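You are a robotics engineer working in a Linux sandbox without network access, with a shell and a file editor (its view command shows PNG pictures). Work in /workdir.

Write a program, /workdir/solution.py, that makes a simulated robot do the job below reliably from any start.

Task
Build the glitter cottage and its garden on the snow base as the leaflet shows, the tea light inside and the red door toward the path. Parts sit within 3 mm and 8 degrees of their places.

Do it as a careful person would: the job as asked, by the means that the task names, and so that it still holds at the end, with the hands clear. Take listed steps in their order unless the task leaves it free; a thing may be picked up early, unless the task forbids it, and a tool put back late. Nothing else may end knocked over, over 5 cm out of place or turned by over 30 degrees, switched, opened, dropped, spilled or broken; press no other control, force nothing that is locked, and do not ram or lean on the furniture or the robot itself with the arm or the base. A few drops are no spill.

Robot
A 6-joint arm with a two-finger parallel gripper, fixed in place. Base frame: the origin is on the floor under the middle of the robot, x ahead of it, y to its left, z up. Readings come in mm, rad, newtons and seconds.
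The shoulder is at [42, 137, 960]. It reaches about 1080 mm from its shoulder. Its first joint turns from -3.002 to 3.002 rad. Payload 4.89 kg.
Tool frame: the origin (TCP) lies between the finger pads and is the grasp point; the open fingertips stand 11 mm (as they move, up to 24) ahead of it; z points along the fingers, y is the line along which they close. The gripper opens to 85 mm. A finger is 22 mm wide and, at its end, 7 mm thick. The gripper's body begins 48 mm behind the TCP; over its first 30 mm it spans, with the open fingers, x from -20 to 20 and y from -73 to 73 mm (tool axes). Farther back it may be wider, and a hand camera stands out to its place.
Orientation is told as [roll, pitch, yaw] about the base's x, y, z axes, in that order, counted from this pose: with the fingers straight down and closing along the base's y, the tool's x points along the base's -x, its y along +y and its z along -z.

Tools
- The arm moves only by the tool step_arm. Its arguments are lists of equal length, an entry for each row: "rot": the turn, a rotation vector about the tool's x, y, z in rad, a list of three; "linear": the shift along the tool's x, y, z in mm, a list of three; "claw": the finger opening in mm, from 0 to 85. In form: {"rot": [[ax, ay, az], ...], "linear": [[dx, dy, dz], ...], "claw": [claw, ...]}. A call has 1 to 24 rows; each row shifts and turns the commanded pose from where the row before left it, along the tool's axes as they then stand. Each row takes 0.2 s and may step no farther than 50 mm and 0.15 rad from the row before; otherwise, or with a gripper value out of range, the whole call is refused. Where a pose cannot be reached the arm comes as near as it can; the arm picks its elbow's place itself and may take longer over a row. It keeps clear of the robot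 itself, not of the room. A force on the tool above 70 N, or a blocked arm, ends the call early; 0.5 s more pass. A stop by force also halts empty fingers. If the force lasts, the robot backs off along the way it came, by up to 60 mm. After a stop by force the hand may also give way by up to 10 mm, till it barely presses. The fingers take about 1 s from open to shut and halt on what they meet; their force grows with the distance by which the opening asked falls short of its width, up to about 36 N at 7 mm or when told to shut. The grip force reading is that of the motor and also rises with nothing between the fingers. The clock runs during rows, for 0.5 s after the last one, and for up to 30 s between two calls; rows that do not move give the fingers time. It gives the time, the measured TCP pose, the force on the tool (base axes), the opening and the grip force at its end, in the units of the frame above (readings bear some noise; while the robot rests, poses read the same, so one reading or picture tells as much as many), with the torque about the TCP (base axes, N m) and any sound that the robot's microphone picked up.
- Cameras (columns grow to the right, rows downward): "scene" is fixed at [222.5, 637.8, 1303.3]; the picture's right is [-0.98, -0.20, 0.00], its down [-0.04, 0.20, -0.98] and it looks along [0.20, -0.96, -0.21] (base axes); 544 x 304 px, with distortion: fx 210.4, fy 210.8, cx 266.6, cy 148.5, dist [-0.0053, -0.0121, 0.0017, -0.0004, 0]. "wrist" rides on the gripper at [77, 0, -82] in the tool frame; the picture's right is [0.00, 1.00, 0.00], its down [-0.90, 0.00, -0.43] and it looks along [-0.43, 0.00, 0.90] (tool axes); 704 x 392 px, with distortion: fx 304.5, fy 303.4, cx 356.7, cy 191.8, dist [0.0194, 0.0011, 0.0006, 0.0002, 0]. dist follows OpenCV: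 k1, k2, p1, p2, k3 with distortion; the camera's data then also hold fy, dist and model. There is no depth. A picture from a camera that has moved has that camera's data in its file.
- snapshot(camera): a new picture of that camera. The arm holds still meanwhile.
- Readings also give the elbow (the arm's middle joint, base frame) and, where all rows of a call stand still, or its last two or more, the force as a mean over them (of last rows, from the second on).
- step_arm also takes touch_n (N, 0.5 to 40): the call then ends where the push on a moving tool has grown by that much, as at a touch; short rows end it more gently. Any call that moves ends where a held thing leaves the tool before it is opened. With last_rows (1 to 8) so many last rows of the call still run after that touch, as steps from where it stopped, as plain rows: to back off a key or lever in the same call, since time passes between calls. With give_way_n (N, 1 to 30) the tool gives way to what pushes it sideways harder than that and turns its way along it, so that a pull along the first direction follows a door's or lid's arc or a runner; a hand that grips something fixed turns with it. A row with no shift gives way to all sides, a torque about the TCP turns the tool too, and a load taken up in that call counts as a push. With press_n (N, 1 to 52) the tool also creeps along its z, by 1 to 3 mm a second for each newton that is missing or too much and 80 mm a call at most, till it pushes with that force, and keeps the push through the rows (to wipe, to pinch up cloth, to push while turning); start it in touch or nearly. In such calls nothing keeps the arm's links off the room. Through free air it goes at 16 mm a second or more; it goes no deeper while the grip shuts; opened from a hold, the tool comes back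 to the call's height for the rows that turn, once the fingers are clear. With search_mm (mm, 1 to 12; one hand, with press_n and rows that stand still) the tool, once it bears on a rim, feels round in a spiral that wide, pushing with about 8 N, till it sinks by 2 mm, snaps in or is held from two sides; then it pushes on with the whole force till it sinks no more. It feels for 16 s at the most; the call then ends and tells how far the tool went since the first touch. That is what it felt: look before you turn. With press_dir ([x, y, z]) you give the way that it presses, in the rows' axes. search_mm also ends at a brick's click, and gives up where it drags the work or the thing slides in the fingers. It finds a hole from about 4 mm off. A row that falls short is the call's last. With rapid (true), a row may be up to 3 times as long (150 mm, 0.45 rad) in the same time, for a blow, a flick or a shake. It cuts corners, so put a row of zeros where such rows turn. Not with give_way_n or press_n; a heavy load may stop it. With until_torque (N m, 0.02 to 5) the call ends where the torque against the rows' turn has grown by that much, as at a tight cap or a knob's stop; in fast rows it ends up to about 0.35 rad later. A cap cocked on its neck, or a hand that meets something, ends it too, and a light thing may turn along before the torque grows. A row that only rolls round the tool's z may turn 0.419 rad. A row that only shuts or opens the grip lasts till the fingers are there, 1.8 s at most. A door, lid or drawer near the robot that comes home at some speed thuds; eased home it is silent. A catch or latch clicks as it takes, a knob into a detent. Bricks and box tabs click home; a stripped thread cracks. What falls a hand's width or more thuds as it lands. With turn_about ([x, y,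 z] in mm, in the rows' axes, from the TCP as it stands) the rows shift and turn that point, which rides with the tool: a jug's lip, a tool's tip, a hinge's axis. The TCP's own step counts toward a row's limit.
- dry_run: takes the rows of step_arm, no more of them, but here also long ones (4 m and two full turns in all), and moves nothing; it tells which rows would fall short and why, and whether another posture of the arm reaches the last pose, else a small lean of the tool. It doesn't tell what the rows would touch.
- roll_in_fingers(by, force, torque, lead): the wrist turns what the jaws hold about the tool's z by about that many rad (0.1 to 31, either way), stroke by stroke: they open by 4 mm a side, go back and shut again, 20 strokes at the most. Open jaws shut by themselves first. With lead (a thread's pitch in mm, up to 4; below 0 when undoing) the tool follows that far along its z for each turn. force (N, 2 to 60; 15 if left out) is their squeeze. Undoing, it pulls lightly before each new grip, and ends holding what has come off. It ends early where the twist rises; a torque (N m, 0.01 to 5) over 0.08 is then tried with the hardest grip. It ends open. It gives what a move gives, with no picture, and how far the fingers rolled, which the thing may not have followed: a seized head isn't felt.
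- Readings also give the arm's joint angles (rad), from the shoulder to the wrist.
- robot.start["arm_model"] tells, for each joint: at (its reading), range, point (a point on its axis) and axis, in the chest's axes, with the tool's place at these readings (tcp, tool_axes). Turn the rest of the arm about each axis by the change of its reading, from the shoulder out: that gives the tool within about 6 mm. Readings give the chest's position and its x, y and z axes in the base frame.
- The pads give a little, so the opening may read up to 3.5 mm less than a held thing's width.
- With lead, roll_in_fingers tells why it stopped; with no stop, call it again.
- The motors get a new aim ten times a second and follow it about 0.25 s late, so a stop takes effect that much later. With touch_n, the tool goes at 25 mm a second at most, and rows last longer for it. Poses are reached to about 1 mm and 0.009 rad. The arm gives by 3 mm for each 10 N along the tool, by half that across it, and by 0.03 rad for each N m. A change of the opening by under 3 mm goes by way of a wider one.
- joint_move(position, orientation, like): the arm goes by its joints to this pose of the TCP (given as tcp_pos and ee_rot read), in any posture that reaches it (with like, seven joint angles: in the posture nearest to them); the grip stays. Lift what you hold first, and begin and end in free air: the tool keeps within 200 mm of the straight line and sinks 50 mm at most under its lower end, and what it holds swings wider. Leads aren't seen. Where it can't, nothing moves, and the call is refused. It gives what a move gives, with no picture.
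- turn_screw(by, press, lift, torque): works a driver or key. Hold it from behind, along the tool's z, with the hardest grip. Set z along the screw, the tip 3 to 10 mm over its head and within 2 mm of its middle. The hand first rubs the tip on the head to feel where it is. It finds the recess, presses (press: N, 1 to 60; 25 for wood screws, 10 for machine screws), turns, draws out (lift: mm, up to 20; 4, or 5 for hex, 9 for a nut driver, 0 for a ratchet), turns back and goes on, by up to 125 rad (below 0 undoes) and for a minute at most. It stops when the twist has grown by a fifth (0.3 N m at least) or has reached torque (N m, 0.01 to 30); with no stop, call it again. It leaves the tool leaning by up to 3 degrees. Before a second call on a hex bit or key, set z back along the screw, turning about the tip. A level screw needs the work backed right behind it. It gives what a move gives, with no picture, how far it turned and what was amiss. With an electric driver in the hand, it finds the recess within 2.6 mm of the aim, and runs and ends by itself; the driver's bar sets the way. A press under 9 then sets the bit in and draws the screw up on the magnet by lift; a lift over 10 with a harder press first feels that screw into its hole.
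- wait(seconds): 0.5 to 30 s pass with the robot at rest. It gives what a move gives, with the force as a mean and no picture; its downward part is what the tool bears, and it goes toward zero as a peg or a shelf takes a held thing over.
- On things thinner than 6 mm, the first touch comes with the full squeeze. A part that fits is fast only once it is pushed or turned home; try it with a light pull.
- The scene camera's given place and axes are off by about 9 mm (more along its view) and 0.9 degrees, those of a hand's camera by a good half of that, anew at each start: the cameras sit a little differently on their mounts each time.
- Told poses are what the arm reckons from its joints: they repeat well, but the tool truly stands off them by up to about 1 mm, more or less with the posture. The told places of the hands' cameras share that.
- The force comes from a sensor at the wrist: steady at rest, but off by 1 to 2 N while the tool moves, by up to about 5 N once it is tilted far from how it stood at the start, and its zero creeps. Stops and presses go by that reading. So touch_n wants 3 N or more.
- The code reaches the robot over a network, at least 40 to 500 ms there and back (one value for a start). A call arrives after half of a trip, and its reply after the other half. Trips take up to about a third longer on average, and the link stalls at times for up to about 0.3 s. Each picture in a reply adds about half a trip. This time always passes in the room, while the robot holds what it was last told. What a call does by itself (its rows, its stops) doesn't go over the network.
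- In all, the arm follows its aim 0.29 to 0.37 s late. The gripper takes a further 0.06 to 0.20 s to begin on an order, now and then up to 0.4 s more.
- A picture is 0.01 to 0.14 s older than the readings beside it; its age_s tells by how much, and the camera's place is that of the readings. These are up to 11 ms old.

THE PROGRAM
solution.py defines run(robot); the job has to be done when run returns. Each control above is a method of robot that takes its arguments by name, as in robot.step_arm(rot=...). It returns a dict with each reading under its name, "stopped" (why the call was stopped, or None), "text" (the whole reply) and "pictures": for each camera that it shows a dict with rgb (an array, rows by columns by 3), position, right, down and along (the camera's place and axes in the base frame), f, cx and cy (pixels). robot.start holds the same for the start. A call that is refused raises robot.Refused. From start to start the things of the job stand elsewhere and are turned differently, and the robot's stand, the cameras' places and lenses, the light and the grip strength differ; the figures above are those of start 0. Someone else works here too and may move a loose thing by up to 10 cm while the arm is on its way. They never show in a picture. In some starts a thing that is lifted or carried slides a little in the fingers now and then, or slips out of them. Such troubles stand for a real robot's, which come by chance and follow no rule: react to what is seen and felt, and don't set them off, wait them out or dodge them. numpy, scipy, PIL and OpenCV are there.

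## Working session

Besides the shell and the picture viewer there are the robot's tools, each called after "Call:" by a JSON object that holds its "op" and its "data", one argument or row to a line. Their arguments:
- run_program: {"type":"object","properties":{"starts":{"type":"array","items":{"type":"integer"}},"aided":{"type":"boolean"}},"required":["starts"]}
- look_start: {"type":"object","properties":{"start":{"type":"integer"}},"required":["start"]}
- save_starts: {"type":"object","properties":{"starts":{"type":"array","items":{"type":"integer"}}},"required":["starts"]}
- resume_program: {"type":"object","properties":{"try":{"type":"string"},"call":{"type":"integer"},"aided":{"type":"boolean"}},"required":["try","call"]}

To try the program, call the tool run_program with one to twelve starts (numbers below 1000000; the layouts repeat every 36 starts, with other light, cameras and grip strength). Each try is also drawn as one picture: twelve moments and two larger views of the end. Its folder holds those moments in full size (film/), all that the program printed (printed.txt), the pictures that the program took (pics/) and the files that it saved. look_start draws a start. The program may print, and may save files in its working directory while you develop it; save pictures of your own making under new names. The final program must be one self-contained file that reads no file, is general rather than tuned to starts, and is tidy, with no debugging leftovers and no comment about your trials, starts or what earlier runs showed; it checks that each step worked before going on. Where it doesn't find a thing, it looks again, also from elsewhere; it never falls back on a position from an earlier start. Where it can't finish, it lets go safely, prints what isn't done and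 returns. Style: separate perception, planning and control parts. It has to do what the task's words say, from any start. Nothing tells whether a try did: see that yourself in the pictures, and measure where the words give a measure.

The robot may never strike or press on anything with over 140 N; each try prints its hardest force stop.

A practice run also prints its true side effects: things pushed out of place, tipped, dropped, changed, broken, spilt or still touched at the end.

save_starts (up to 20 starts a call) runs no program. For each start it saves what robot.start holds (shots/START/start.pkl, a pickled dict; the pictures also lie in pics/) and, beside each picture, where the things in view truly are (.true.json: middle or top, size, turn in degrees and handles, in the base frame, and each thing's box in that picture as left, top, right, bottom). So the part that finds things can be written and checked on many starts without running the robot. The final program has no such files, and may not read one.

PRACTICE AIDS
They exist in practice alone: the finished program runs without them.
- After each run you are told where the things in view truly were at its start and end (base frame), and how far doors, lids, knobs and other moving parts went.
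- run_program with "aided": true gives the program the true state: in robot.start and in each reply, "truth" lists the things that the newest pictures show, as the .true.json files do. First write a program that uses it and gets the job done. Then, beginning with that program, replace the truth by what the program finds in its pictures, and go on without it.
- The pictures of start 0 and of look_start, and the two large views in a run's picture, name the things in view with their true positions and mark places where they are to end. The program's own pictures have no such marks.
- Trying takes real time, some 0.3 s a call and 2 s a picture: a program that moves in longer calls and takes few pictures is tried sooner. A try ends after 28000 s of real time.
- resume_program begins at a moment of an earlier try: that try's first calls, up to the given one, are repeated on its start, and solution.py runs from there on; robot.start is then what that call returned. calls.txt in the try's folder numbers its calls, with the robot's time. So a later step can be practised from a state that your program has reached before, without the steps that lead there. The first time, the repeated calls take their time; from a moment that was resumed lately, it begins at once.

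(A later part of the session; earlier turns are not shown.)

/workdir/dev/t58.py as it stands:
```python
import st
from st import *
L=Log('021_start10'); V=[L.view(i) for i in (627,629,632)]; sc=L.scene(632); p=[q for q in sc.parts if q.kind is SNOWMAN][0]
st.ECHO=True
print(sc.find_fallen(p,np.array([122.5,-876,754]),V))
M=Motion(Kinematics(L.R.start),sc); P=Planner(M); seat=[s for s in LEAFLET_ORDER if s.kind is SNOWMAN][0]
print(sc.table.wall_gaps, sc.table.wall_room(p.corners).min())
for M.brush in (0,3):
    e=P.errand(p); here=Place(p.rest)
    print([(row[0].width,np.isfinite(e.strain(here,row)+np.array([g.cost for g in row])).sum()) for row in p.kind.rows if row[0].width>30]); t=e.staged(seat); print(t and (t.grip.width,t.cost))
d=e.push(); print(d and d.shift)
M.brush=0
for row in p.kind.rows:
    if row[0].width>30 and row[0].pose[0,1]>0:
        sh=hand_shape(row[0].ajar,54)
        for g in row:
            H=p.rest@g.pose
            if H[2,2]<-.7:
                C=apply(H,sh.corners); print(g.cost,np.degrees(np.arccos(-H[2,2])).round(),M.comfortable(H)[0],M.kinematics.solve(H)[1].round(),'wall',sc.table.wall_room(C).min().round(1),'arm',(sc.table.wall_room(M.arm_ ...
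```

```bash
cd /workdir && cat src/55_plan.py src/60_task.py
```

```text
class Motion:
    """Chooses viewpoints and ways that the arm can reach and that keep clear of everything."""

    AMPLE = 25.0
    FLAT_GAIN = 4.0     # the heights of the table, the base and the rack are so much surer than other places

    def __init__(self, kinematics, scene):
        self.kinematics, self.scene = kinematics, scene
        self.brush = 0.0    # by how much the hand's generous shape may overlap light things, when there is no other way

    def arm_spheres(self, poses):
        """Centres of spheres of 50 mm radius that cover the wrist and the forearm."""
        links = self.kinematics.solve(poses)[2]
        centre, wrist, elbow, tool = links["centre"], links["wrist"], links["elbow"], poses[:, :3, 2]
        corner = centre - self.kinematics.wrist_link * links["link"]
        return np.stack([centre + 60 * tool, centre, centre - 25 * tool, (centre + corner) / 2, corner,
                         corner - 25 * links["link"], (corner + wrist) / 2, wrist, wrist - 8 * links["lateral"]]
                        + [wrist + share * (elbow - wrist) for share in (0.15, 0.3, 0.5, 0.75, 1)], 1)

    def room(self, poses, bodies, obstacles):
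        """For each pose of the hand, how near the arm and the bodies on it (solid, pose in hand) come to anything."""
        poses = np.asarray(poses).reshape(-1, 4, 4)
        spheres = self.arm_spheres(poses)
        room = np.minimum(self.AMPLE, self.scene.table.wall_room(spheres).min(1) - 50)
        for thing in obstacles:
            near = norm(spheres - thing.centre) < thing.solid.radius + 50 + self.AMPLE
            if near.any():
                np.minimum.at(room, near.nonzero()[0], thing.solid.distance(apply(inverse(thing.pose), spheres[near])) - 50)
        for solid, place in bodies:
            placed = poses @ place
            corners = solid.corners @ placed[:, :3, :3].transpose(0, 2, 1) + placed[:, None, :3, 3]
            room = np.minimum(room, self.scene.table.wall_room(corners).min(1))
            room = np.minimum(room, self.FLAT_GAIN * (corners[..., 2].min(1) - self.scene.table.height))
            low, high = corners.min(1) - self.AMPLE, corners.max(1) + self.AMPLE
            for thing in obstacles:
                probes, back = apply(thing.pose, thing.solid.probes), inverse(thing.pose)
                flat = thing.solid in (self.scene.base.solid, self.scene.rack.solid)
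                near = (low < probes.max(0)).all(1) & (high > probes.min(0)).all(1) & (room > 0)
                for index in near.nonzero()[0]:
                    inside = probes[((probes > low[index]) & (probes < high[index])).all(1)]
                    gap = min(solid.distance(apply(inverse(placed[index]), inside)).min(initial=self.AMPLE),
                              thing.solid.distance(apply(back, corners[index])).min())
                    room[index] = min(room[index], self.FLAT_GAIN * gap if flat else gap + self.brush)
        return room

    def bodies(self, opening, held=None):
        """The hand, and the held part as (part, its pose in the hand)."""
        return [(hand_shape(round(opening)), np.eye(4))] + ([(held[0].solid, held[1])] if held else [])

    def passable(self, poses, bodies, obstacles, margin):
        if not self.kinematics.reachable(poses, 3).all():
            return False
        turning = abs(np.diff(self.kinematics.solve(poses)[0], axis=0))
        return turning.max(initial=0) < 1 and (self.room(poses, bodies, obstacles) > margin).all()

    def exits(self, pose, bodies, obstacles, level):
        """Yields ways from a pose up to where the hand and its load are above a level."""
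        lowest = min(apply(pose @ place, solid.corners)[:, 2].min() for solid, place in bodies)
        needed = max(0.0, level - lowest)
        margin = np.clip(self.room(pose, bodies, obstacles)[0] - 2, 0.5, 8)
        inward = unit((self.kinematics.origin - pose[:3, 3]) * [1, 1, 0])
        middle = unit((self.scene.table.point(-1.3, 0) - pose[:3, 3]) * [1, 1, 0])
        pulls = [0 * UP] + [way * length for length in (30, 70, 130, 220) for way in (inward, middle)]
        sidesteps = [length * heading(angle) for length in (0, 25, 60) for angle in turns(8 if length else 1)]
        for extra, pull, margin in [*itertools.product((0, 70), pulls, [margin]), *itertools.product([0], sidesteps, (margin, 0))]:
            for share in (0.7, 0.35, 0.0) if pull.any() and needed else (0.0,):
                bend, end = raised(pose, share * needed), shifted(pose, UP * (needed + extra) + pull)
                way = [pose] + (line_of_poses(pose, bend, 20) if share else []) + line_of_poses(bend, end, 20)
                if self.passable(way[1:], bodies, obstacles, margin):
                    yield way
                    break

    def crossings(self, start, goal, loaded):
        """Yields level ways between two poses; with a load also detours, and only such as stay over the table."""
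        sweep = self.kinematics.sweep(start, goal, 30)
        if not loaded:
            yield sweep
            return
        table, side = self.scene.table, unit(np.cross(UP, goal[:3, 3] - start[:3, 3]))
        least = min(70, table.margin(np.array([start[:3, 3], goal[:3, 3]])).min() - 5)
        for detour, way in itertools.product((0, 40, -40, 80, -80, 130, -130), (line_of_poses(start, goal, 30), sweep)):
            shares = np.linspace(0, 1, len(way) + 1)[1:]
            bulges = detour * np.minimum(1, 3 * np.minimum(shares, 1 - shares))
            corners = [start] + [shifted(pose, side * bulge) for pose, bulge in zip(way, bulges)]
            poses = [pose for a, b in zip(corners, corners[1:]) for pose in line_of_poses(a, b, 20, 0.13)]
            if table.margin(np.array(poses)[:, :3, 3]).min() > least:
                yield poses

    def route_above(self, level, start, goal, bodies, obstacles, tries, margin):
        """Poses that lead up from the start, across above a level, and down to the goal; or None."""
        outs, ins = (self.exits(pose, bodies, obstacles, level) for pose in (start, goal))
        ways_out, ways_in = [], []
        for _ in range(tries):
            ways_out += itertools.islice(outs, 1)
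            ways_in += itertools.islice(ins, 1)
            pairs = [(out, back) for out in ways_out[-1:] for back in ways_in] + [
                (out, back) for out in ways_out[:-1] for back in ways_in[-1:]]
            for out, back in pairs:
                ends = self.room([out[-1], back[-1]], bodies, obstacles) - 2
                for crossing in self.crossings(out[-1], back[-1], len(bodies) > 1):
                    away = norm(np.array(crossing)[:, None, :3, 3] - [out[-1][:3, 3], back[-1][:3, 3]])
                    if self.passable(crossing, bodies, obstacles, np.minimum(margin, (ends + away / 8).min(1))):
                        return out[1:] + out[-1:] + crossing + back[::-1]
        return None

    def route(self, start, goal, opening, held=None):
        """Poses that lead from start to goal: over the top of everything, or with a load as low as is safe; or None."""
        bodies, obstacles = self.bodies(opening, held), self.scene.things(*([held[0]] if held else []))
        top = self.scene.table.height + HOUSE_HEIGHT + 20
        if held:
            top = max([top - 70] + [part.corners[:, 2].max() + 20 for part in obstacles if isinstance(part, Part)])
        for level in [*np.arange(self.scene.table.height + 30, top - 10, 20)] * bool(held) + [top]:
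            route = self.route_above(level, start, goal, bodies, obstacles, 14 if level == top else 1, 15)
            if route:
                return route
        return None

    def viewpoints(self, target, distances, tilts, mount, headroom):
        """Reachable, clear poses of the empty hand from which the camera looks at a target."""
        poses, hand, table = [], hand_shape(WIDE_OPEN), self.scene.table
        for distance, tilt, azimuth, roll in itertools.product(distances, tilts, turns(12) + table.yaw, turns(8)):
            sight = heading(azimuth) * np.sin(tilt) - UP * np.cos(tilt)
            rotation = turn(sight * roll) @ hand_rotation(azimuth, tilt - CAMERA_SLANT)
            pose = frame(target - sight * distance - rotation @ mount[:3, 3], rotation)
            if rotation[2, 2] < -0.62 and apply(pose, hand.corners)[:, 2].min() > table.height + headroom:
                poses.append(pose)
        poses = np.reshape(poses, (-1, 4, 4))
        poses = poses[self.comfortable(poses, 15)]
        return poses[self.room(poses, self.bodies(WIDE_OPEN), self.scene.things()) >= self.AMPLE]

    def overlook(self, eye, target, mount):
        """The hand's pose with the camera at eye, or as near to it as the arm gets, looking at the target."""
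        for _ in range(30):
            sight = target - eye
            yaw = self.scene.table.yaw + np.clip(wrap(np.arctan2(sight[1], sight[0]) - self.scene.table.yaw), -0.6, 0.6)
            rotation = hand_rotation(yaw, np.arctan2(sight @ heading(yaw), -sight[2]) - CAMERA_SLANT)
            pose = frame(eye - rotation @ mount[:3, 3], rotation)
            if self.comfortable(pose, 15)[0]:
                break
            eye = eye + 15 * unit((self.kinematics.origin - eye) * [1, 1, 0.3])
        return pose

    def comfortable(self, poses, spare=5.0):
        """Whether poses are reached with something to spare in every joint."""
        joints = self.kinematics.solve(poses)[0]
        return self.kinematics.reachable(poses, spare) & (abs(joints[:, 5]) < 2.85) & (abs(joints[:, 4] - np.pi / 2) < 1.1)

    def strain(self, hands, shape, rises, obstacles, spare=5.0):
        """For poses of the hand, and the ways up from them: a cost for tight reach and room; inf where it fails."""
        hands = np.asarray(hands)
        lifted = [hands.copy() for _ in rises]
        cost = np.zeros(len(hands))
        for poses, rise in zip(lifted, rises):
            poses[:, :3, 3] += rise * way_up(hands)
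            cost[~self.comfortable(poses, spare)] = np.inf
        for poses in lifted:
            live = np.isfinite(cost)
            if live.any():
                room = self.room(poses[live], [(shape, np.eye(4))], obstacles)
                reach = self.kinematics.solve(poses[live])[1]
                cost[live] = np.maximum(cost[live], np.where(room > 2, 8 / np.maximum(room, 1) + 3 / reach, np.inf))
        return cost


@dataclass(eq=False)
class Place:
    """A pose at which a part can be taken or let go."""
    pose: np.ndarray
    alike: int = 1          # in how many turns about its own z the part may be put here
    depth: float = 0.0      # how far it goes down in guides
    holder: Thing = None
    seat: Seat = None
    after: "Place" = None   # where it tips to when let go
    cost: float = 0.0
    strains: dict = field(default_factory=dict)


@dataclass
class Transfer:
    """A part, how it is gripped, and the place and the pose that it is taken to."""
    part: Part
    grip: Grip
    place: Place
    goal: np.ndarray
    cost: float


def overhead(solid, pose, grip):
    """How far above a grip the fingertips are clear of the thing."""
    return max(45.0, apply(pose, solid.corners)[:, 2].max() - apply(pose, grip.middle)[2] + 17)


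def resting(solid, rotation, spot):
    """The pose with this rotation in which a solid's middle is over a spot and its lowest corner as high."""
    corners = solid.corners @ rotation.T
    return frame(spot - np.r_[(rotation @ solid.centre)[:2], corners[:, 2].min()], rotation)


class Errand:
    """Plans the transfers of one part among given obstacles."""

    def __init__(self, motion, part, obstacles, spare=5.0):
        self.motion, self.scene, self.spare = motion, motion.scene, spare
        self.part, self.kind, self.obstacles = part, part.kind, obstacles

    def strain(self, place, row):
        """What each grip of a row costs at a place."""
        grip = row[0]
        if grip not in place.strains:
            top = max(overhead(self.kind.solid, place.pose, grip), place.depth + 30)
            place.strains[grip] = self.motion.strain([place.pose @ turn.pose for turn in row], hand_shape(
                grip.ajar, round(grip.width)), (0, 20, top), self.obstacles, self.spare)
        return place.strains[grip]

    def along(self, row, taking, place):
        """The cheapest transfer to a place by a grip of this row, each of which costs so much to take."""
        steps = np.arange(0, len(row), len(row) // place.alike)
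        costs = taking[:, None] + self.strain(place, row)[(np.arange(len(row))[:, None] + steps) % len(row)]
        index, step = np.unravel_index(costs.argmin(), costs.shape)
        goal = spun(place.pose, turns(len(row))[steps[step]])
        return Transfer(self.part, row[index], place, goal, costs.min() + place.cost)

    def between(self, source, place):
        """The cheapest transfer from one place to another, or None."""
        best, ceiling = None, np.inf
        for row in self.kind.rows:
            costs = np.array([grip.cost + 2 * self.part.failed_grips.count(grip) for grip in row], float)
            if costs.min() + place.cost + 0.7 < ceiling and (row[0].precise or not place.seat):
                costs += self.strain(source, row)
                if np.isfinite(costs).any():
                    transfer = self.along(row, costs, place)
                    if transfer.cost < ceiling:
                        best, ceiling = transfer, transfer.cost
        return best

    def seat_place(self, seat):
        base = self.scene.base
        return Place(base.pose @ seat.pose, self.kind.alike, seat.depth, base, seat)

    def spots(self, avoid=(), count=8):
        """Roomy spots that the arm reaches with ease, the best first, each with a cost. A plate may also lie on the base."""
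        table, base = self.scene.table, self.scene.base
        spots = np.array([table.point(*shares) for shares in itertools.product(np.linspace(-1, 1, 27), np.linspace(-1, 1, 37))])
        on_base = (abs(apply(inverse(base.pose), spots)[:, :2]) < base.solid.high[:2] - 28).all(1) & (self.kind.flat and not avoid)
        spots[on_base, 2] = base.pose[2, 3]
        room = np.min([thing.solid.distance(apply(inverse(thing.pose), spots + UP * rise)) - 50 * (thing in avoid)
                       + 1000 * (on_base & (thing is base)) for thing in self.obstacles + list(avoid) for rise in (6, 22)], axis=0)
        room = np.minimum(room, table.margin(spots) - (10 if self.kind.flat else 35)) - 0.4 * norm(self.kind.solid.high - self.kind.solid.low)
        costs = np.where(room > 8, self.awkwardness(spots, room), np.inf) + norm(spots - self.part.centre) / 1500
        for _ in range(count):
            best = costs.argmin()
            if np.isfinite(costs[best]):
                yield spots[best], costs[best]
                costs[norm(spots - spots[best]) < 55] = np.inf

    def awkwardness(self, spots, room):
        """A cost for working at spots with so much room around them."""
        far = norm((spots - self.motion.kinematics.origin)[..., :2])
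        return 25 / np.clip(room, 8, 80) + (np.maximum(far - 820, 0) + np.maximum(520 - far, 0)
                                            + np.maximum(170 - self.scene.table.wall_room(spots), 0)) / 100

    def stops(self, avoid=()):
        """Places on the way to a seat, in three tiers: upright, half way up, and lying as the part lies now."""
        kind, solid, rack = self.kind, self.kind.solid, self.scene.rack
        spots, tiers = list(self.spots(avoid)), ([], [], [])
        if kind.flat:
            for groove, tier in itertools.product(GROOVES if rack.pose is not None else (), (0, 1)):
                corner_first = turn([0, tier * np.pi / 2 + 0.04, 0])
                pose = rack.pose @ resting(solid, corner_first, np.array([0, groove, RACK_FLOOR]))
                if self.part.at(raised(pose, 10)).gap([thing for thing in self.obstacles if thing is not rack], 10) > 6:
                    tiers[tier].append(Place(pose, 2, RACK_GROOVE_DEPTH, rack))
        else:
            for spot, cost in spots:
                standing = Place(upright(*spot, yaw_of(self.scene.base.pose)), kind.sides, cost=cost)
                tiers[0].append(standing)
                tiers[1].extend(Place(resting(solid, turn(UP * yaw) @ turn([0, 0.5, 0]), spot), kind.sides,
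                                      after=standing, cost=cost) for yaw in turns(8) if kind in (TEA_LIGHT, ROOF))
        level = self.part.pose[:3, :3]
        if kind.flat or kind.round and abs(level[2, 2]) > 0.7:
            axis = level[:, 1 if kind.flat else 2]
            level = swing(axis * np.sign(axis[2]), UP) @ level
        elif kind.round:
            level = swing(level[:, 2], unit(level[:, 2] * [1, 1, 0])) @ level
        if not self.part.standing:
            tiers[2].extend(Place(resting(solid, turn(UP * yaw) @ level, spot), cost=cost)
                            for spot, cost in spots[:4] for yaw in turns(8))
        return tiers

    def direct(self, seat):
        """The transfer straight to the seat, or None."""
        return None if self.part.faceless else self.between(Place(self.part.rest), self.seat_place(seat))

    def staged(self, seat):
        """The first of several transfers that end at the seat, or None."""
        here, goal, tiers = Place(self.part.rest), self.seat_place(seat), self.stops()

        @lru_cache(maxsize=None)
        def leads_on(place, tier):
            return bool(self.between(place.after or place, goal)) or any(
                self.between(place.after or place, stop) and leads_on(stop, lower)
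                for lower in range(tier) for stop in tiers[lower])

        for tier, stops in enumerate(tiers):
            for transfer in sorted(filter(None, (self.between(here, stop) for stop in stops)), key=lambda t: t.cost):
                if leads_on(transfer.place, tier):
                    return transfer
        return None

    def asides(self, avoid):
        """Yields transfers to other places, away from these things; the best first."""
        here = Place(self.part.rest)
        for stops in self.stops(avoid):
            stops = [stop for stop in stops if norm((self.part.at(stop.pose).centre - self.part.centre)[:2]) > 30]
            yield from sorted(filter(None, (self.between(here, stop) for stop in stops)), key=lambda transfer: transfer.cost)

    def held(self, grip, seat=None):
        """A transfer of the part as it is held: to the seat if one is given, else to any stop; or None."""
        row = [grip.spun(yaw) for yaw in turns(self.kind.sides)]
        taking = np.where(np.arange(len(row)) == 0, 0, np.inf)
        anyhow = (Place(resting(self.kind.solid, turn(UP * yaw) @ self.part.pose[:3, :3], spot))
                  for spot, _ in self.spots() for yaw in turns(8))
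        places = [self.seat_place(seat)] if seat else itertools.chain(*self.stops(), anyhow)
        return next((transfer for transfer in (self.along(row, taking, place) for place in places)
                     if np.isfinite(transfer.cost)), None)

    def shifts(self):
        """Level shifts that take the lying part freely to a less awkward place; the best first."""
        part, scene, table = self.part, self.scene, self.scene.table
        least_gaps = [min(part.gap([thing], 5), 3) - 1 for thing in self.obstacles]
        least_margin = min(15, table.margin(part.corners).min())

        def is_free(shift):
            moved = part.at(shifted(part.pose, shift))
            return table.margin(moved.corners).min() >= least_margin and all(
                moved.gap([thing], 5) >= least for thing, least in zip(self.obstacles, least_gaps))

        def cost_at(shift):
            centre = part.centre + shift
            floor = scene.floor(centre[None])[0]
            lying = part.at(shifted(part.pose, shift + UP * (floor - part.corners[:, 2].min())))
            others = [thing for thing in self.obstacles if thing is not scene.base or floor != scene.base.pose[2, 3]]
            room = min(lying.gap(others, 60), table.margin(lying.corners).min() - 10)
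            far = norm((centre - self.motion.kinematics.origin)[:2])
            return self.awkwardness(centre, room + 8) + (room < 1) + norm(shift) / 300 + max(far - 900, 0) / 20

        options = [shift for angle in turns(24) for shift in list(
            itertools.takewhile(is_free, np.outer(np.arange(8, 200, 8), heading(angle))))[1::2]]
        costs, present = np.array([cost_at(shift) for shift in options]), cost_at(0 * UP)
        return [options[index] for index in costs.argsort() if costs[index] < present - 0.3]

    def push_by(self, shift):
        """How the shut fingers get behind the part, low enough to catch its rim, and push it by a shift; or None."""
        part, way, shape = self.part, unit(shift), hand_shape(0)
        skin = apply(part.pose, part.solid.skin[0])
        skin = skin[abs((skin - part.centre) @ np.cross(UP, way)) < 9]
        rim = skin[skin @ way < (skin @ way).min() + 5]
        behind = part.centre + way * ((rim - part.centre) @ way).min() - 5 * way
        outward = unit((behind - self.motion.kinematics.origin) * [1, 1, 0])
        floors = self.scene.floor(np.linspace(behind - 15 * way, behind + shift, 20))
        hands = []
        for lean, yaw in itertools.product((0, 0.25, 0.5), turns(4) + np.arctan2(way[1], way[0])):
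            rotation = turn(np.cross(outward, UP) * lean) @ hand_rotation(yaw)
            tips = fingers_shape(0).corners @ rotation.T
            tips = tips[tips[:, 2] < tips[:, 2].min() + 13]
            offset = tips.mean(0) + way * ((tips - tips.mean(0)) @ way).max()
            height = max(floors.max() + 0.8, rim[:, 2].min() - 3)
            hands += [frame(np.r_[(behind - offset)[:2], height - tips[:, 2].min()], rotation)] * int(height < rim[:, 2].max() - 1.2)
        if not hands:
            return None
        costs = 2 * np.array(hands)[:, 2, 2] + self.motion.strain(hands, shape, (0, 20, 50), self.obstacles + [part])
        for share in np.linspace(0.2, 1, 5) if np.isfinite(costs).any() else ():
            costs += self.motion.strain([shifted(hand, share * shift) for hand in hands], shape, (0, 30), self.obstacles) / 5
        hand = inverse(part.pose) @ hands[costs.argmin()]
        return Push(part, Grip(hand, apply(hand, UP * fingertip_lead(0)), 0), shift) if np.isfinite(costs.min()) else None

    def push(self):
        return next(filter(None, map(self.push_by, self.shifts())), None)


@dataclass
class Push:
    """A part that lies where no grip gets at it, the shut hand behind it, and the shift that frees it."""
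    part: Part
    grip: Grip
    shift: np.ndarray


@dataclass
class Slide:
    """The base or the rack, how it is gripped, and the pose that it is slid to."""
    thing: Thing
    grip: Grip
    goal: np.ndarray
    blockers: list


class Planner:
    """Chooses what to move next, and where to."""

    def __init__(self, motion):
        self.motion, self.scene = motion, motion.scene

    def errand(self, part, *ignored, spare=5.0):
        return Errand(self.motion, part, self.scene.things(part, *ignored), spare)

    def direct(self, parts, seat):
        return min(filter(None, (self.errand(part).direct(seat) for part in parts)), key=lambda t: t.cost, default=None)

    def staged(self, parts, seat):
        return next(filter(None, (self.errand(part).staged(seat) for part in parts)), None)

    def unblocking(self, part, seat):
        """A transfer that takes a loose neighbour, or a plate in the rack, out of a part's way to its seat; or None."""
        scene = self.scene
        ends = [part, part.at(scene.base.pose @ seat.pose)]
        loose = [other for other in scene.parts if other.pose is not None and not other.home and other is not part]
        near = sorted(loose, key=lambda other: other.gap(ends, 250))[:4]
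        plates = scene.riders(scene.rack) if part.kind.flat and not part.standing else []

        def is_free(gone, *newcomers):
            errand = Errand(self.motion, part, scene.things(part, *gone) + list(newcomers))
            return errand.direct(seat) or errand.staged(seat)

        def clearing(others, choice):
            """The first of the transfers that set the others aside, if the part's way is free after the last."""
            transfers, newcomers = [], []
            for other in others:
                errand = Errand(self.motion, other, scene.things(*others[:len(transfers) + 1]) + newcomers)
                transfers += itertools.islice(errand.asides(ends), choice, choice + 1)
                if len(transfers) == len(newcomers):
                    return None
                newcomers.append(other.at(transfers[-1].goal))
            return transfers[0] if is_free(others, *newcomers) else None

        suspects = list(dict.fromkeys(near + plates))
        groups = [[other] for other in suspects] + [near[:count] for count in range(2, len(near) + 1)]
        transfers = (clearing(group, choice) for group in groups if is_free(group) for choice in range(4 if len(group) == 1 else 1))
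        return next(filter(None, transfers), None) if suspects and is_free(suspects) else None

    def slide_to(self, thing, goal):
        """How the base or the rack is slid to a goal, once the loose parts in its way are gone; or None."""
        scene, riders = self.scene, self.scene.riders(thing)
        way = [thing.at(pose) for pose in line_of_poses(thing.pose, goal, 12, 0.08)]
        others = scene.things(thing, *riders)
        blockers = [other for other in others if other.gap(way, 10) < min(6.0, other.gap([thing], 10) - 1)]
        if scene.table.margin(goal[:3, 3]) < 65 or any(not isinstance(part, Part) or part.holder for part in blockers):
            return None
        grips = BASE_GRIPS if thing is scene.base else RACK_GRIPS
        costs = np.zeros(len(grips))
        for pose in (thing.pose, goal):
            obstacles = scene.assembly(thing, pose)[1:] + [other for other in others if other not in blockers]
            costs += [self.motion.strain([pose @ grip.pose], hand_shape(grip.ajar), (0, 25, 50), obstacles)[0] for grip in grips]
        return Slide(thing, grips[costs.argmin()], goal, blockers) if np.isfinite(costs.min()) else None

    def slide_till(self, thing, home, wanted, distances, yaws, modest):
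        """The slide that takes the base or the rack least far from home, so that wanted(its pose) holds; or None."""
        moves = [(distance + 150 * abs(yaw) + 200 * (distance > modest), distance, angle, yaw) for distance in distances
                 for angle in np.linspace(np.pi / 2, 3 * np.pi / 2, 9)[:9 if distance else 1] for yaw in yaws]
        best, ceiling = None, np.inf
        for cost, distance, angle, yaw in sorted(moves):
            goal = spun(shifted(home, distance * heading(self.scene.table.yaw + angle)), yaw)
            slide = cost < ceiling and wanted(goal) and self.slide_to(thing, goal)
            if slide and cost + 50 * len(slide.blockers) < ceiling:
                best, ceiling = slide, cost + 50 * len(slide.blockers)
        return best

    def seats_in_reach(self, base_pose, spare):
        """Whether, with the base there, the hand gets to each seat once the seats before it are taken."""
        scene = self.scene
        seated = [Part(seat.kind.name, seat.kind.solid, base_pose @ seat.pose, seat.kind) for seat in LEAFLET_ORDER]
        for crowded, (index, seat) in itertools.product((False, True), enumerate(LEAFLET_ORDER)):
            obstacles = [scene.base.at(base_pose), scene.leaflet] + seated[:index] if crowded else []
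            errand, place = Errand(self.motion, seated[index], obstacles, spare), Place(seated[index].pose, depth=seat.depth)
            if not any(np.isfinite(errand.strain(place, row)).any() for row in seat.kind.rows if row[0].precise):
                return False
        return True

    def plates_in_reach(self, rack_pose, spare):
        """Whether, with the rack there, the plates that stand in it can go straight to their seats, each in its turn."""
        scene, rack = self.scene, self.scene.rack
        waiting = dict(zip(scene.riders(rack), scene.assembly(rack, rack_pose)[1:]))

        def in_reach(part, seat):
            others = [plate for other, plate in waiting.items() if other is not part]
            errand = Errand(self.motion, part, [scene.leaflet, rack.at(rack_pose)] + others, spare)
            return errand.between(Place(rack_pose @ inverse(rack.pose) @ part.rest), errand.seat_place(seat))

        for seat in filter(lambda seat: not scene.is_filled(seat), LEAFLET_ORDER):
            parts = [part for part in waiting if part.kind is seat.kind and part.standing]
            taken = next((part for part in parts if in_reach(part, seat)), None)
            if parts and not taken:
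                return False
            waiting.pop(taken, None)
        return True

    def base_slide(self, home):
        """A slide that brings all seats within reach; None if they are, or if there is none."""
        base = self.scene.base
        if self.seats_in_reach(base.pose, 9):
            return None
        return self.slide_till(base, home, lambda pose: self.seats_in_reach(pose, 13), (0, 15, 25, 35, 44, 60, 80),
                               np.radians((0, 7, -7, 14, -14, 21, -21)), modest=45)

    def rack_slide(self, home):
        """A slide that brings all plates within reach; None if they are, or if there is none."""
        rack = self.scene.rack
        if self.plates_in_reach(rack.pose, 5):
            return None
        return self.slide_till(rack, home, lambda pose: self.plates_in_reach(pose, 9), range(0, 150, 15),
                               np.radians((0, 8, -8, 16, -16, 25, -25)), modest=100)
```

```bash
cd /workdir/dev && export OMP_NUM_THREADS=1 && sed -i 's/row\[0\].pose\[0,1\]>0/row[0].pose[2,1]>0/' t58.py && timeout 300 python t58.py 2>&1 | tail -40
```

```text
   hunted [ 123.32 -889.56  760.85] 93.75 0.76 143.92 0.31
  fallen snowman [ 123.32 -889.56  760.85] 93.75 1.00
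True
[-4.  8.] 0.19496947609138715
[(54, np.int64(0)), (54, np.int64(0)), (54, np.int64(0)), (54, np.int64(0))]
None
[(54, np.int64(0)), (54, np.int64(0)), (54, np.int64(0)), (54, np.int64(0))]
None
None
4 40.0 True [81.] wall -4.7 arm 75.0 floor 1.7
4 30.0 True [70.] wall -6.0 arm 46.0 floor 2.8
4 20.0 True [56.] wall -23.4 arm 14.0 floor 4.3
4 11.0 True [37.] wall -39.9 arm -20.0 floor 6.0
4 4.0 True [17.] wall -55.6 arm -57.0 floor 7.8
4 11.0 False [-6.] wall -77.1 arm -94.0 floor 6.0
4 20.0 False [-30.] wall -95.9 arm -134.0 floor 4.3
4 30.0 False [-55.] wall -111.6 arm -177.0 floor 2.8
4 40.0 False [-80.] wall -123.6 arm -216.0 floor 1.7
4 40.0 True [81.] wall -3.2 arm 76.0 floor 3.6
4 30.0 True [71.] wall -4.9 arm 47.0 floor 5.0
4 20.0 True [56.] wall -22.7 arm 15.0 floor 6.6
4 11.0 True [37.] wall -39.5 arm -20.0 floor 8.4
4 4.0 True [16.] wall -55.7 arm -57.0 floor 10.3
4 11.0 False [-6.] wall -77.6 arm -95.0 floor 8.4
4 20.0 False [-31.] wall -96.8 arm -135.0 floor 6.6
4 30.0 False [-56.] wall -112.9 arm -178.0 floor 5.0
4 40.0 False [-82.] wall -125.2 arm -217.0 floor 3.6
```

```bash
cd /workdir && cat src/70_arm.py src/75_cell.py
```

```text
# =============================================================================
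# Control
# =============================================================================

class Arm:
    """Moves the arm through lists of poses, and takes pictures."""

    def __init__(self, robot):
        self.robot = robot
        self.reply = robot.start
        self.aim = self.pose
        self.claw = WIDE_OPEN
        picture = robot.start["pictures"]["wrist"]
        self.mount = inverse(self.pose) @ told_camera(picture)
        self.view = View(picture, self.pose, self.mount, self.opening)

    @property
    def pose(self):
        return told_pose(self.reply)

    @property
    def opening(self):
        return self.reply["opening"]

    @property
    def force(self):
        return np.array(self.reply.get("mean force", self.reply["contact_force"]))

    @property
    def torque(self):
        """In N mm, about the TCP."""
        return 1000 * np.array(self.reply["torque"])

    @property
    def holding(self):
        return self.reply["finger_force"] > 4 and self.opening > max(self.claw, 0.7) + 0.5

    @property
    def touched(self):
        """Whether the last move ended at a light touch."""
        return "as much as was asked" in (self.reply["stopped"] or "")

    def follow(self, poses, rest=1, **options):
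        """Goes through the poses and rests. Tells why it was stopped, or None."""
        poses = list(poses) + [poses[-1] if len(poses) else self.aim] * rest
        for first in range(0, len(poses), 24):
            batch = poses[first:first + 24]
            rows = np.array([as_six(inverse(a) @ b) for a, b in zip([self.aim] + batch, batch)])
            try:
                self.reply = self.robot.step_arm(rot=rows[:, 3:].tolist(), linear=rows[:, :3].tolist(),
                                                 claw=[self.claw] * len(batch), **options)
            except self.robot.Refused as refusal:
                return f"a move was refused: {refusal}"
            distance, angle = gap_between(batch[-1], self.pose)
            astray = distance > 10 or angle > 0.06
            self.aim = self.pose if self.reply["stopped"] or astray else batch[-1]
            if self.reply["stopped"] or astray:
                return self.reply["stopped"] or "the arm fell short"
        return None

    def shift(self, shift, step=20.0, **options):
        return self.follow(line_of_poses(self.aim, shifted(self.aim, shift), step), **options)

    def correct(self, goal, step=20.0, **options):
        """Goes straight to a goal, allowing for how far the arm now stands off its aim."""
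        aim = frame(self.aim[:3, 3] + goal[:3, 3] - self.pose[:3, 3], goal[:3, :3] @ self.pose[:3, :3].T @ self.aim[:3, :3])
        return self.follow(line_of_poses(self.aim, aim, step), **options)

    def settle(self, point, goal, tolerance):
        """Brings a point of the tool over a goal, more finely than the arm's smallest step.

        A correction of less than a millimetre is ignored by the arm, but after a small detour along
        one axis it lands anew on that axis. tolerance is a matrix that maps errors (x, y) to a size of 1.
        Gives the number of moves that it took.
        """
        bias = np.zeros((2, 2))
        for attempt in range(24):
            error = (apply(self.pose, point) - goal)[:2]
            if norm(tolerance @ error) < 1 + attempt / 20:
                break
            radial = unit(self.pose[:2, 3])
            axes = np.array([radial, [-radial[1], radial[0]]])
            parts = axes @ error
            axis = np.argmax(norm(axes @ tolerance.T) * abs(parts))
            bias[axis] += 1
            way = np.r_[axes[axis], 0]
            end = shifted(self.aim, -way * parts[axis] / (1 if abs(parts[axis]) > 0.8 else 1 + bias[axis, 0] / 2))
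            detour = shifted(end, way * (3 + 0.37 * (attempt % 5)))
            if self.follow([detour, detour, end], rest=1):
                break
        note("   settled", attempt, error)  #DBG
        return attempt

    def grip(self, claw):
        self.claw = float(np.clip(claw, 0, WIDE_OPEN))
        self.follow([], rest=3)

    def picture(self):
        picture = self.robot.snapshot(camera="wrist")["pictures"]["wrist"]
        self.view = View(picture, self.pose, self.mount, self.opening, self.view)
        return self.view


class Cell:
    """The arm, the scene and the grasp: moves and looks that keep the three in step."""

    def __init__(self, robot):
        self.start = robot.start
        self.arm = Arm(robot)
        self.scene = Scene()
        self.motion = Motion(Kinematics(robot.start), self.scene)
        self.grasp = None
        self.surveys = 0

    @property
    def held(self):
        return self.grasp.part if self.grasp else None

    @property
    def load(self):
        return (self.held, self.grasp.pose) if self.grasp else None

    def expect(self, stop=None, touch_is_fine=False):
        """Raises Trouble if a move was stopped or the held part has left the hand."""
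        part = self.held
        if part:
            part.pose = self.arm.pose @ self.grasp.pose
        if part and ("left the tool" in (stop or "") or not self.arm.holding):
            self.grasp = None
            self.scene.lose(part)
            raise Surprise(f"the {part.name} slipped out of the fingers")
        if stop and not (touch_is_fine and self.arm.touched):
            raise Surprise(stop)

    def go(self, poses, **options):
        self.arm.aim = self.arm.pose
        self.expect(self.arm.follow(poses, **options))

    def travel(self, goal):
        """Goes to a pose by a clear way; a hand that is hemmed in first backs out upward, by feel."""
        arm, motion = self.arm, self.motion
        opening = max(arm.claw, arm.opening)
        route = motion.route(arm.pose, goal, opening, self.load)
        if not route and arm.pose[2, 3] < self.scene.table.height + 200:
            arm.aim = arm.pose
            self.expect(arm.shift(way_up(arm.pose) * 50, 5, touch_n=8))
            route = motion.route(arm.pose, goal, opening, self.load)
        if not route:
            raise Trouble("no clear way for the arm")
        self.go(route)

    def confirm(self, thing, views, reach=6.0):
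        if not self.scene.refit(thing, views, reach):
            if isinstance(thing, Part):
                self.scene.doubt(thing)
            raise Surprise(f"the {thing.name} is not where it was")

    def look(self):
        self.expect()
        return self.arm.picture()

    def find_table(self):
        """Rises, and looks from higher up till the table, the base and the leaflet are found."""
        arm, scene, kinematics = self.arm, self.scene, self.motion.kinematics
        ground = green_ground([arm.view, View(self.start["pictures"]["scene"])], USUAL_TABLE_HEIGHT)
        bearing = np.arctan2(*np.median(ground, axis=0)[::-1]) if len(ground) else 0.0
        wrist = np.r_[arm.pose[:2, 3], kinematics.origin[2] + 520]
        views = []
        for yaw in (bearing, bearing + 0.7, bearing - 0.7):
            rotation = hand_rotation(yaw, 0.25)
            self.go(kinematics.sweep(arm.pose, frame(wrist + kinematics.tool_length * rotation[:, 2], rotation)))
            views.append(self.look())
            if len(green_ground(views, USUAL_TABLE_HEIGHT)) > 6000:
                break
        else:
            raise Trouble("the table is not in sight")
        for side in (0.15, -0.15, 0.4, -0.4):
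            scene.table = table = Table.around(green_ground(views, USUAL_TABLE_HEIGHT), USUAL_TABLE_HEIGHT)
            pose = self.motion.overlook(table.point(-1.15, side, 560), table.point(0.15, side), arm.mount)
            self.go(kinematics.sweep(arm.pose, pose))
            views.append(self.look())
            for rise in (0, -30, 30, -60, 60) if side != 0.15 else ():
                height = USUAL_TABLE_HEIGHT + rise
                scene.table = Table.around(green_ground(views, height), height)
                search = Search(views[-2:], scene.table)
                if scene.find_base(search, 12):
                    search.explain([scene.base])
                    if scene.find_leaflet(search):
                        return views
        raise Trouble("the snow base and the leaflet are not in sight")

    def calibrate(self, far_views):
        """Looks at the base from several sides to learn how the camera sits on the hand."""
        scene = self.scene
        poses = self.motion.viewpoints(scene.base.pose[:3, 3], (210, 270), (0.15, 0.5, 0.8), self.arm.mount, headroom=125)
        if len(poses) < 5:
            raise Trouble("no room to look at the snow base")
        distances = norm((poses @ self.arm.mount)[:, :3, 3] - scene.base.pose[:3, 3])
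        chosen, novelty = [], np.full(len(poses), 1.0)
        for _ in range(5):
            chosen.append(poses[np.argmax(novelty / distances ** 2)])
            novelty = np.minimum(novelty if len(chosen) > 1 else np.inf, norm(norm(poses[:, :3, :3] - chosen[-1][:3, :3])))
        views = []
        for index in np.argsort(self.motion.kinematics.solve(chosen)[0][:, 5]):
            self.travel(chosen[index])
            views.append(self.look())
        told_mount = self.arm.mount.copy()
        support = calibrate(scene.base, views, [scene.base_in(view) for view in views])
        note("calibrated", support, self.arm.mount[:3, 3], scene.base.pose[:3, 3])  #DBG
        if support < 0.8:
            self.arm.mount[:] = told_mount
            raise Trouble("the pictures of the snow base do not agree")
        height = scene.base.pose[2, 3] - BASE_HEIGHT
        scene.table = Table.around(green_ground(far_views, height), height)

    def look_around(self, target, count, distances, tilts, headroom):
        """Yields so many views of a point, each from as new a side as the arm reaches."""
        poses = self.motion.viewpoints(target, distances, tilts, self.arm.mount, headroom=headroom)
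        if not len(poses):
            poses = self.motion.viewpoints(target, (260, 320, 380), (0.3, 0.6, 0.9), self.arm.mount, headroom=headroom)
        cameras = poses.reshape(-1, 4, 4) @ self.arm.mount
        merits = np.array([-norm(camera[:3, 3] - target) / 400 - 0.2 * abs(camera[2, 0])
                           - 0.4 * (cast(self.scene.things(), camera[:3, 3], camera[None, :3, 2])[0][0]
                                    < norm(camera[:3, 3] - target) - 25) for camera in cameras])
        novelty = np.ones(len(poses))
        for _ in range(min(count, len(poses))):
            best = np.argmax(novelty + merits)
            novelty = np.minimum(novelty, norm(cameras[:, :3, 2] - cameras[best, :3, 2]) / 1.5)
            self.travel(poses[best])
            yield self.look()

    def survey(self):
        """Looks over the whole table, each time from somewhere else, and finds everything on it."""
        scene, table, views = self.scene, self.scene.table, []
        drift = (0.0, 0.3, -0.25)[self.surveys % 3]
        self.surveys += 1
        for eye, target in (((-1.1, 0.55, 420), (-0.1, 0.5)), ((-0.6, 0.05, 440), (0.05, 0.0)),
                            ((-1.0, -0.35, 400), (-0.1, -0.5)), ((-0.4, -0.45, 380), (0.25, -0.6))):
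            depth = max(eye[0] + drift, -0.7 if self.grasp else -2)
            eye = table.point(depth, eye[1] * (1 - abs(drift)), eye[2] + 100 * abs(drift))
            self.travel(self.motion.overlook(eye, table.point(*target), self.arm.mount))
            views.append(self.look())
            if self.grasp:
                views[-1].load = [apply(self.grasp.pose, piece.corners) for piece in self.held.solid.pieces]
            else:
                self.arm.claw = WIDE_OPEN
        if not scene.find_all(views, self.held):
            raise Trouble("the base, the rack or the leaflet is not in sight")
        if not self.grasp and self.find_missing(views):
            for part in scene.parts[::-1]:
                if part.seat:
                    scene.verify(part, views)
            self.find_missing(views)

    def find_missing(self, far_views):
        """Looks closely at the likeliest places for each part that is in doubt. Tells whether all were found."""
        scene = self.scene
        for part in filter(scene.in_doubt, scene.parts):
            targets = [] if part.pose is None else [part.centre]
            part.forget()
            for target in targets + scene.likely_places(part, far_views):
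                note("  seed", part.name, target)  #DBG
                views = list(self.look_around(target, 3, (200, 245, 290), (0.15, 0.45, 0.75), HOUSE_HEIGHT + 10))
                if views and scene.find_fallen(part, target, views):
                    break
        missing = {part.kind for part in scene.parts if part.pose is None}
        scene.doubted = {kind: point for kind, point in scene.doubted.items() if kind in missing}
        return not missing

    def find_nose(self, snowman):
        """Looks at the snowman from one side after another till its nose shows."""
        views = []
        for view in self.look_around(snowman.centre, 4, (150, 200), (0.6, 0.85), 80):
            views.append(view)
            self.confirm(snowman, views)
            snowman.nose_seen = self.scene.find_nose(snowman, views) > 0.8
            if snowman.nose_seen:
                return

    def inspect(self):
        """Looks at the build from three sides. Tells whether every part that shows is in its seat."""
        scene = self.scene
        views = list(self.look_around(scene.base.pose[:3, 3] + UP * 30, 3, (260, 310), (0.6, 0.9), 150))
        self.confirm(scene.base, views)
        scene.align(scene.base.pose, views)
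        for part in scene.parts[::-1]:
            scene.verify(part, views, close=True)
        return all(part.home for part in scene.parts)

    def stand_clear(self):
        table = self.scene.table
        self.travel(self.motion.overlook(table.point(-1.0, 0, 420), table.point(0, 0), self.arm.mount))
```

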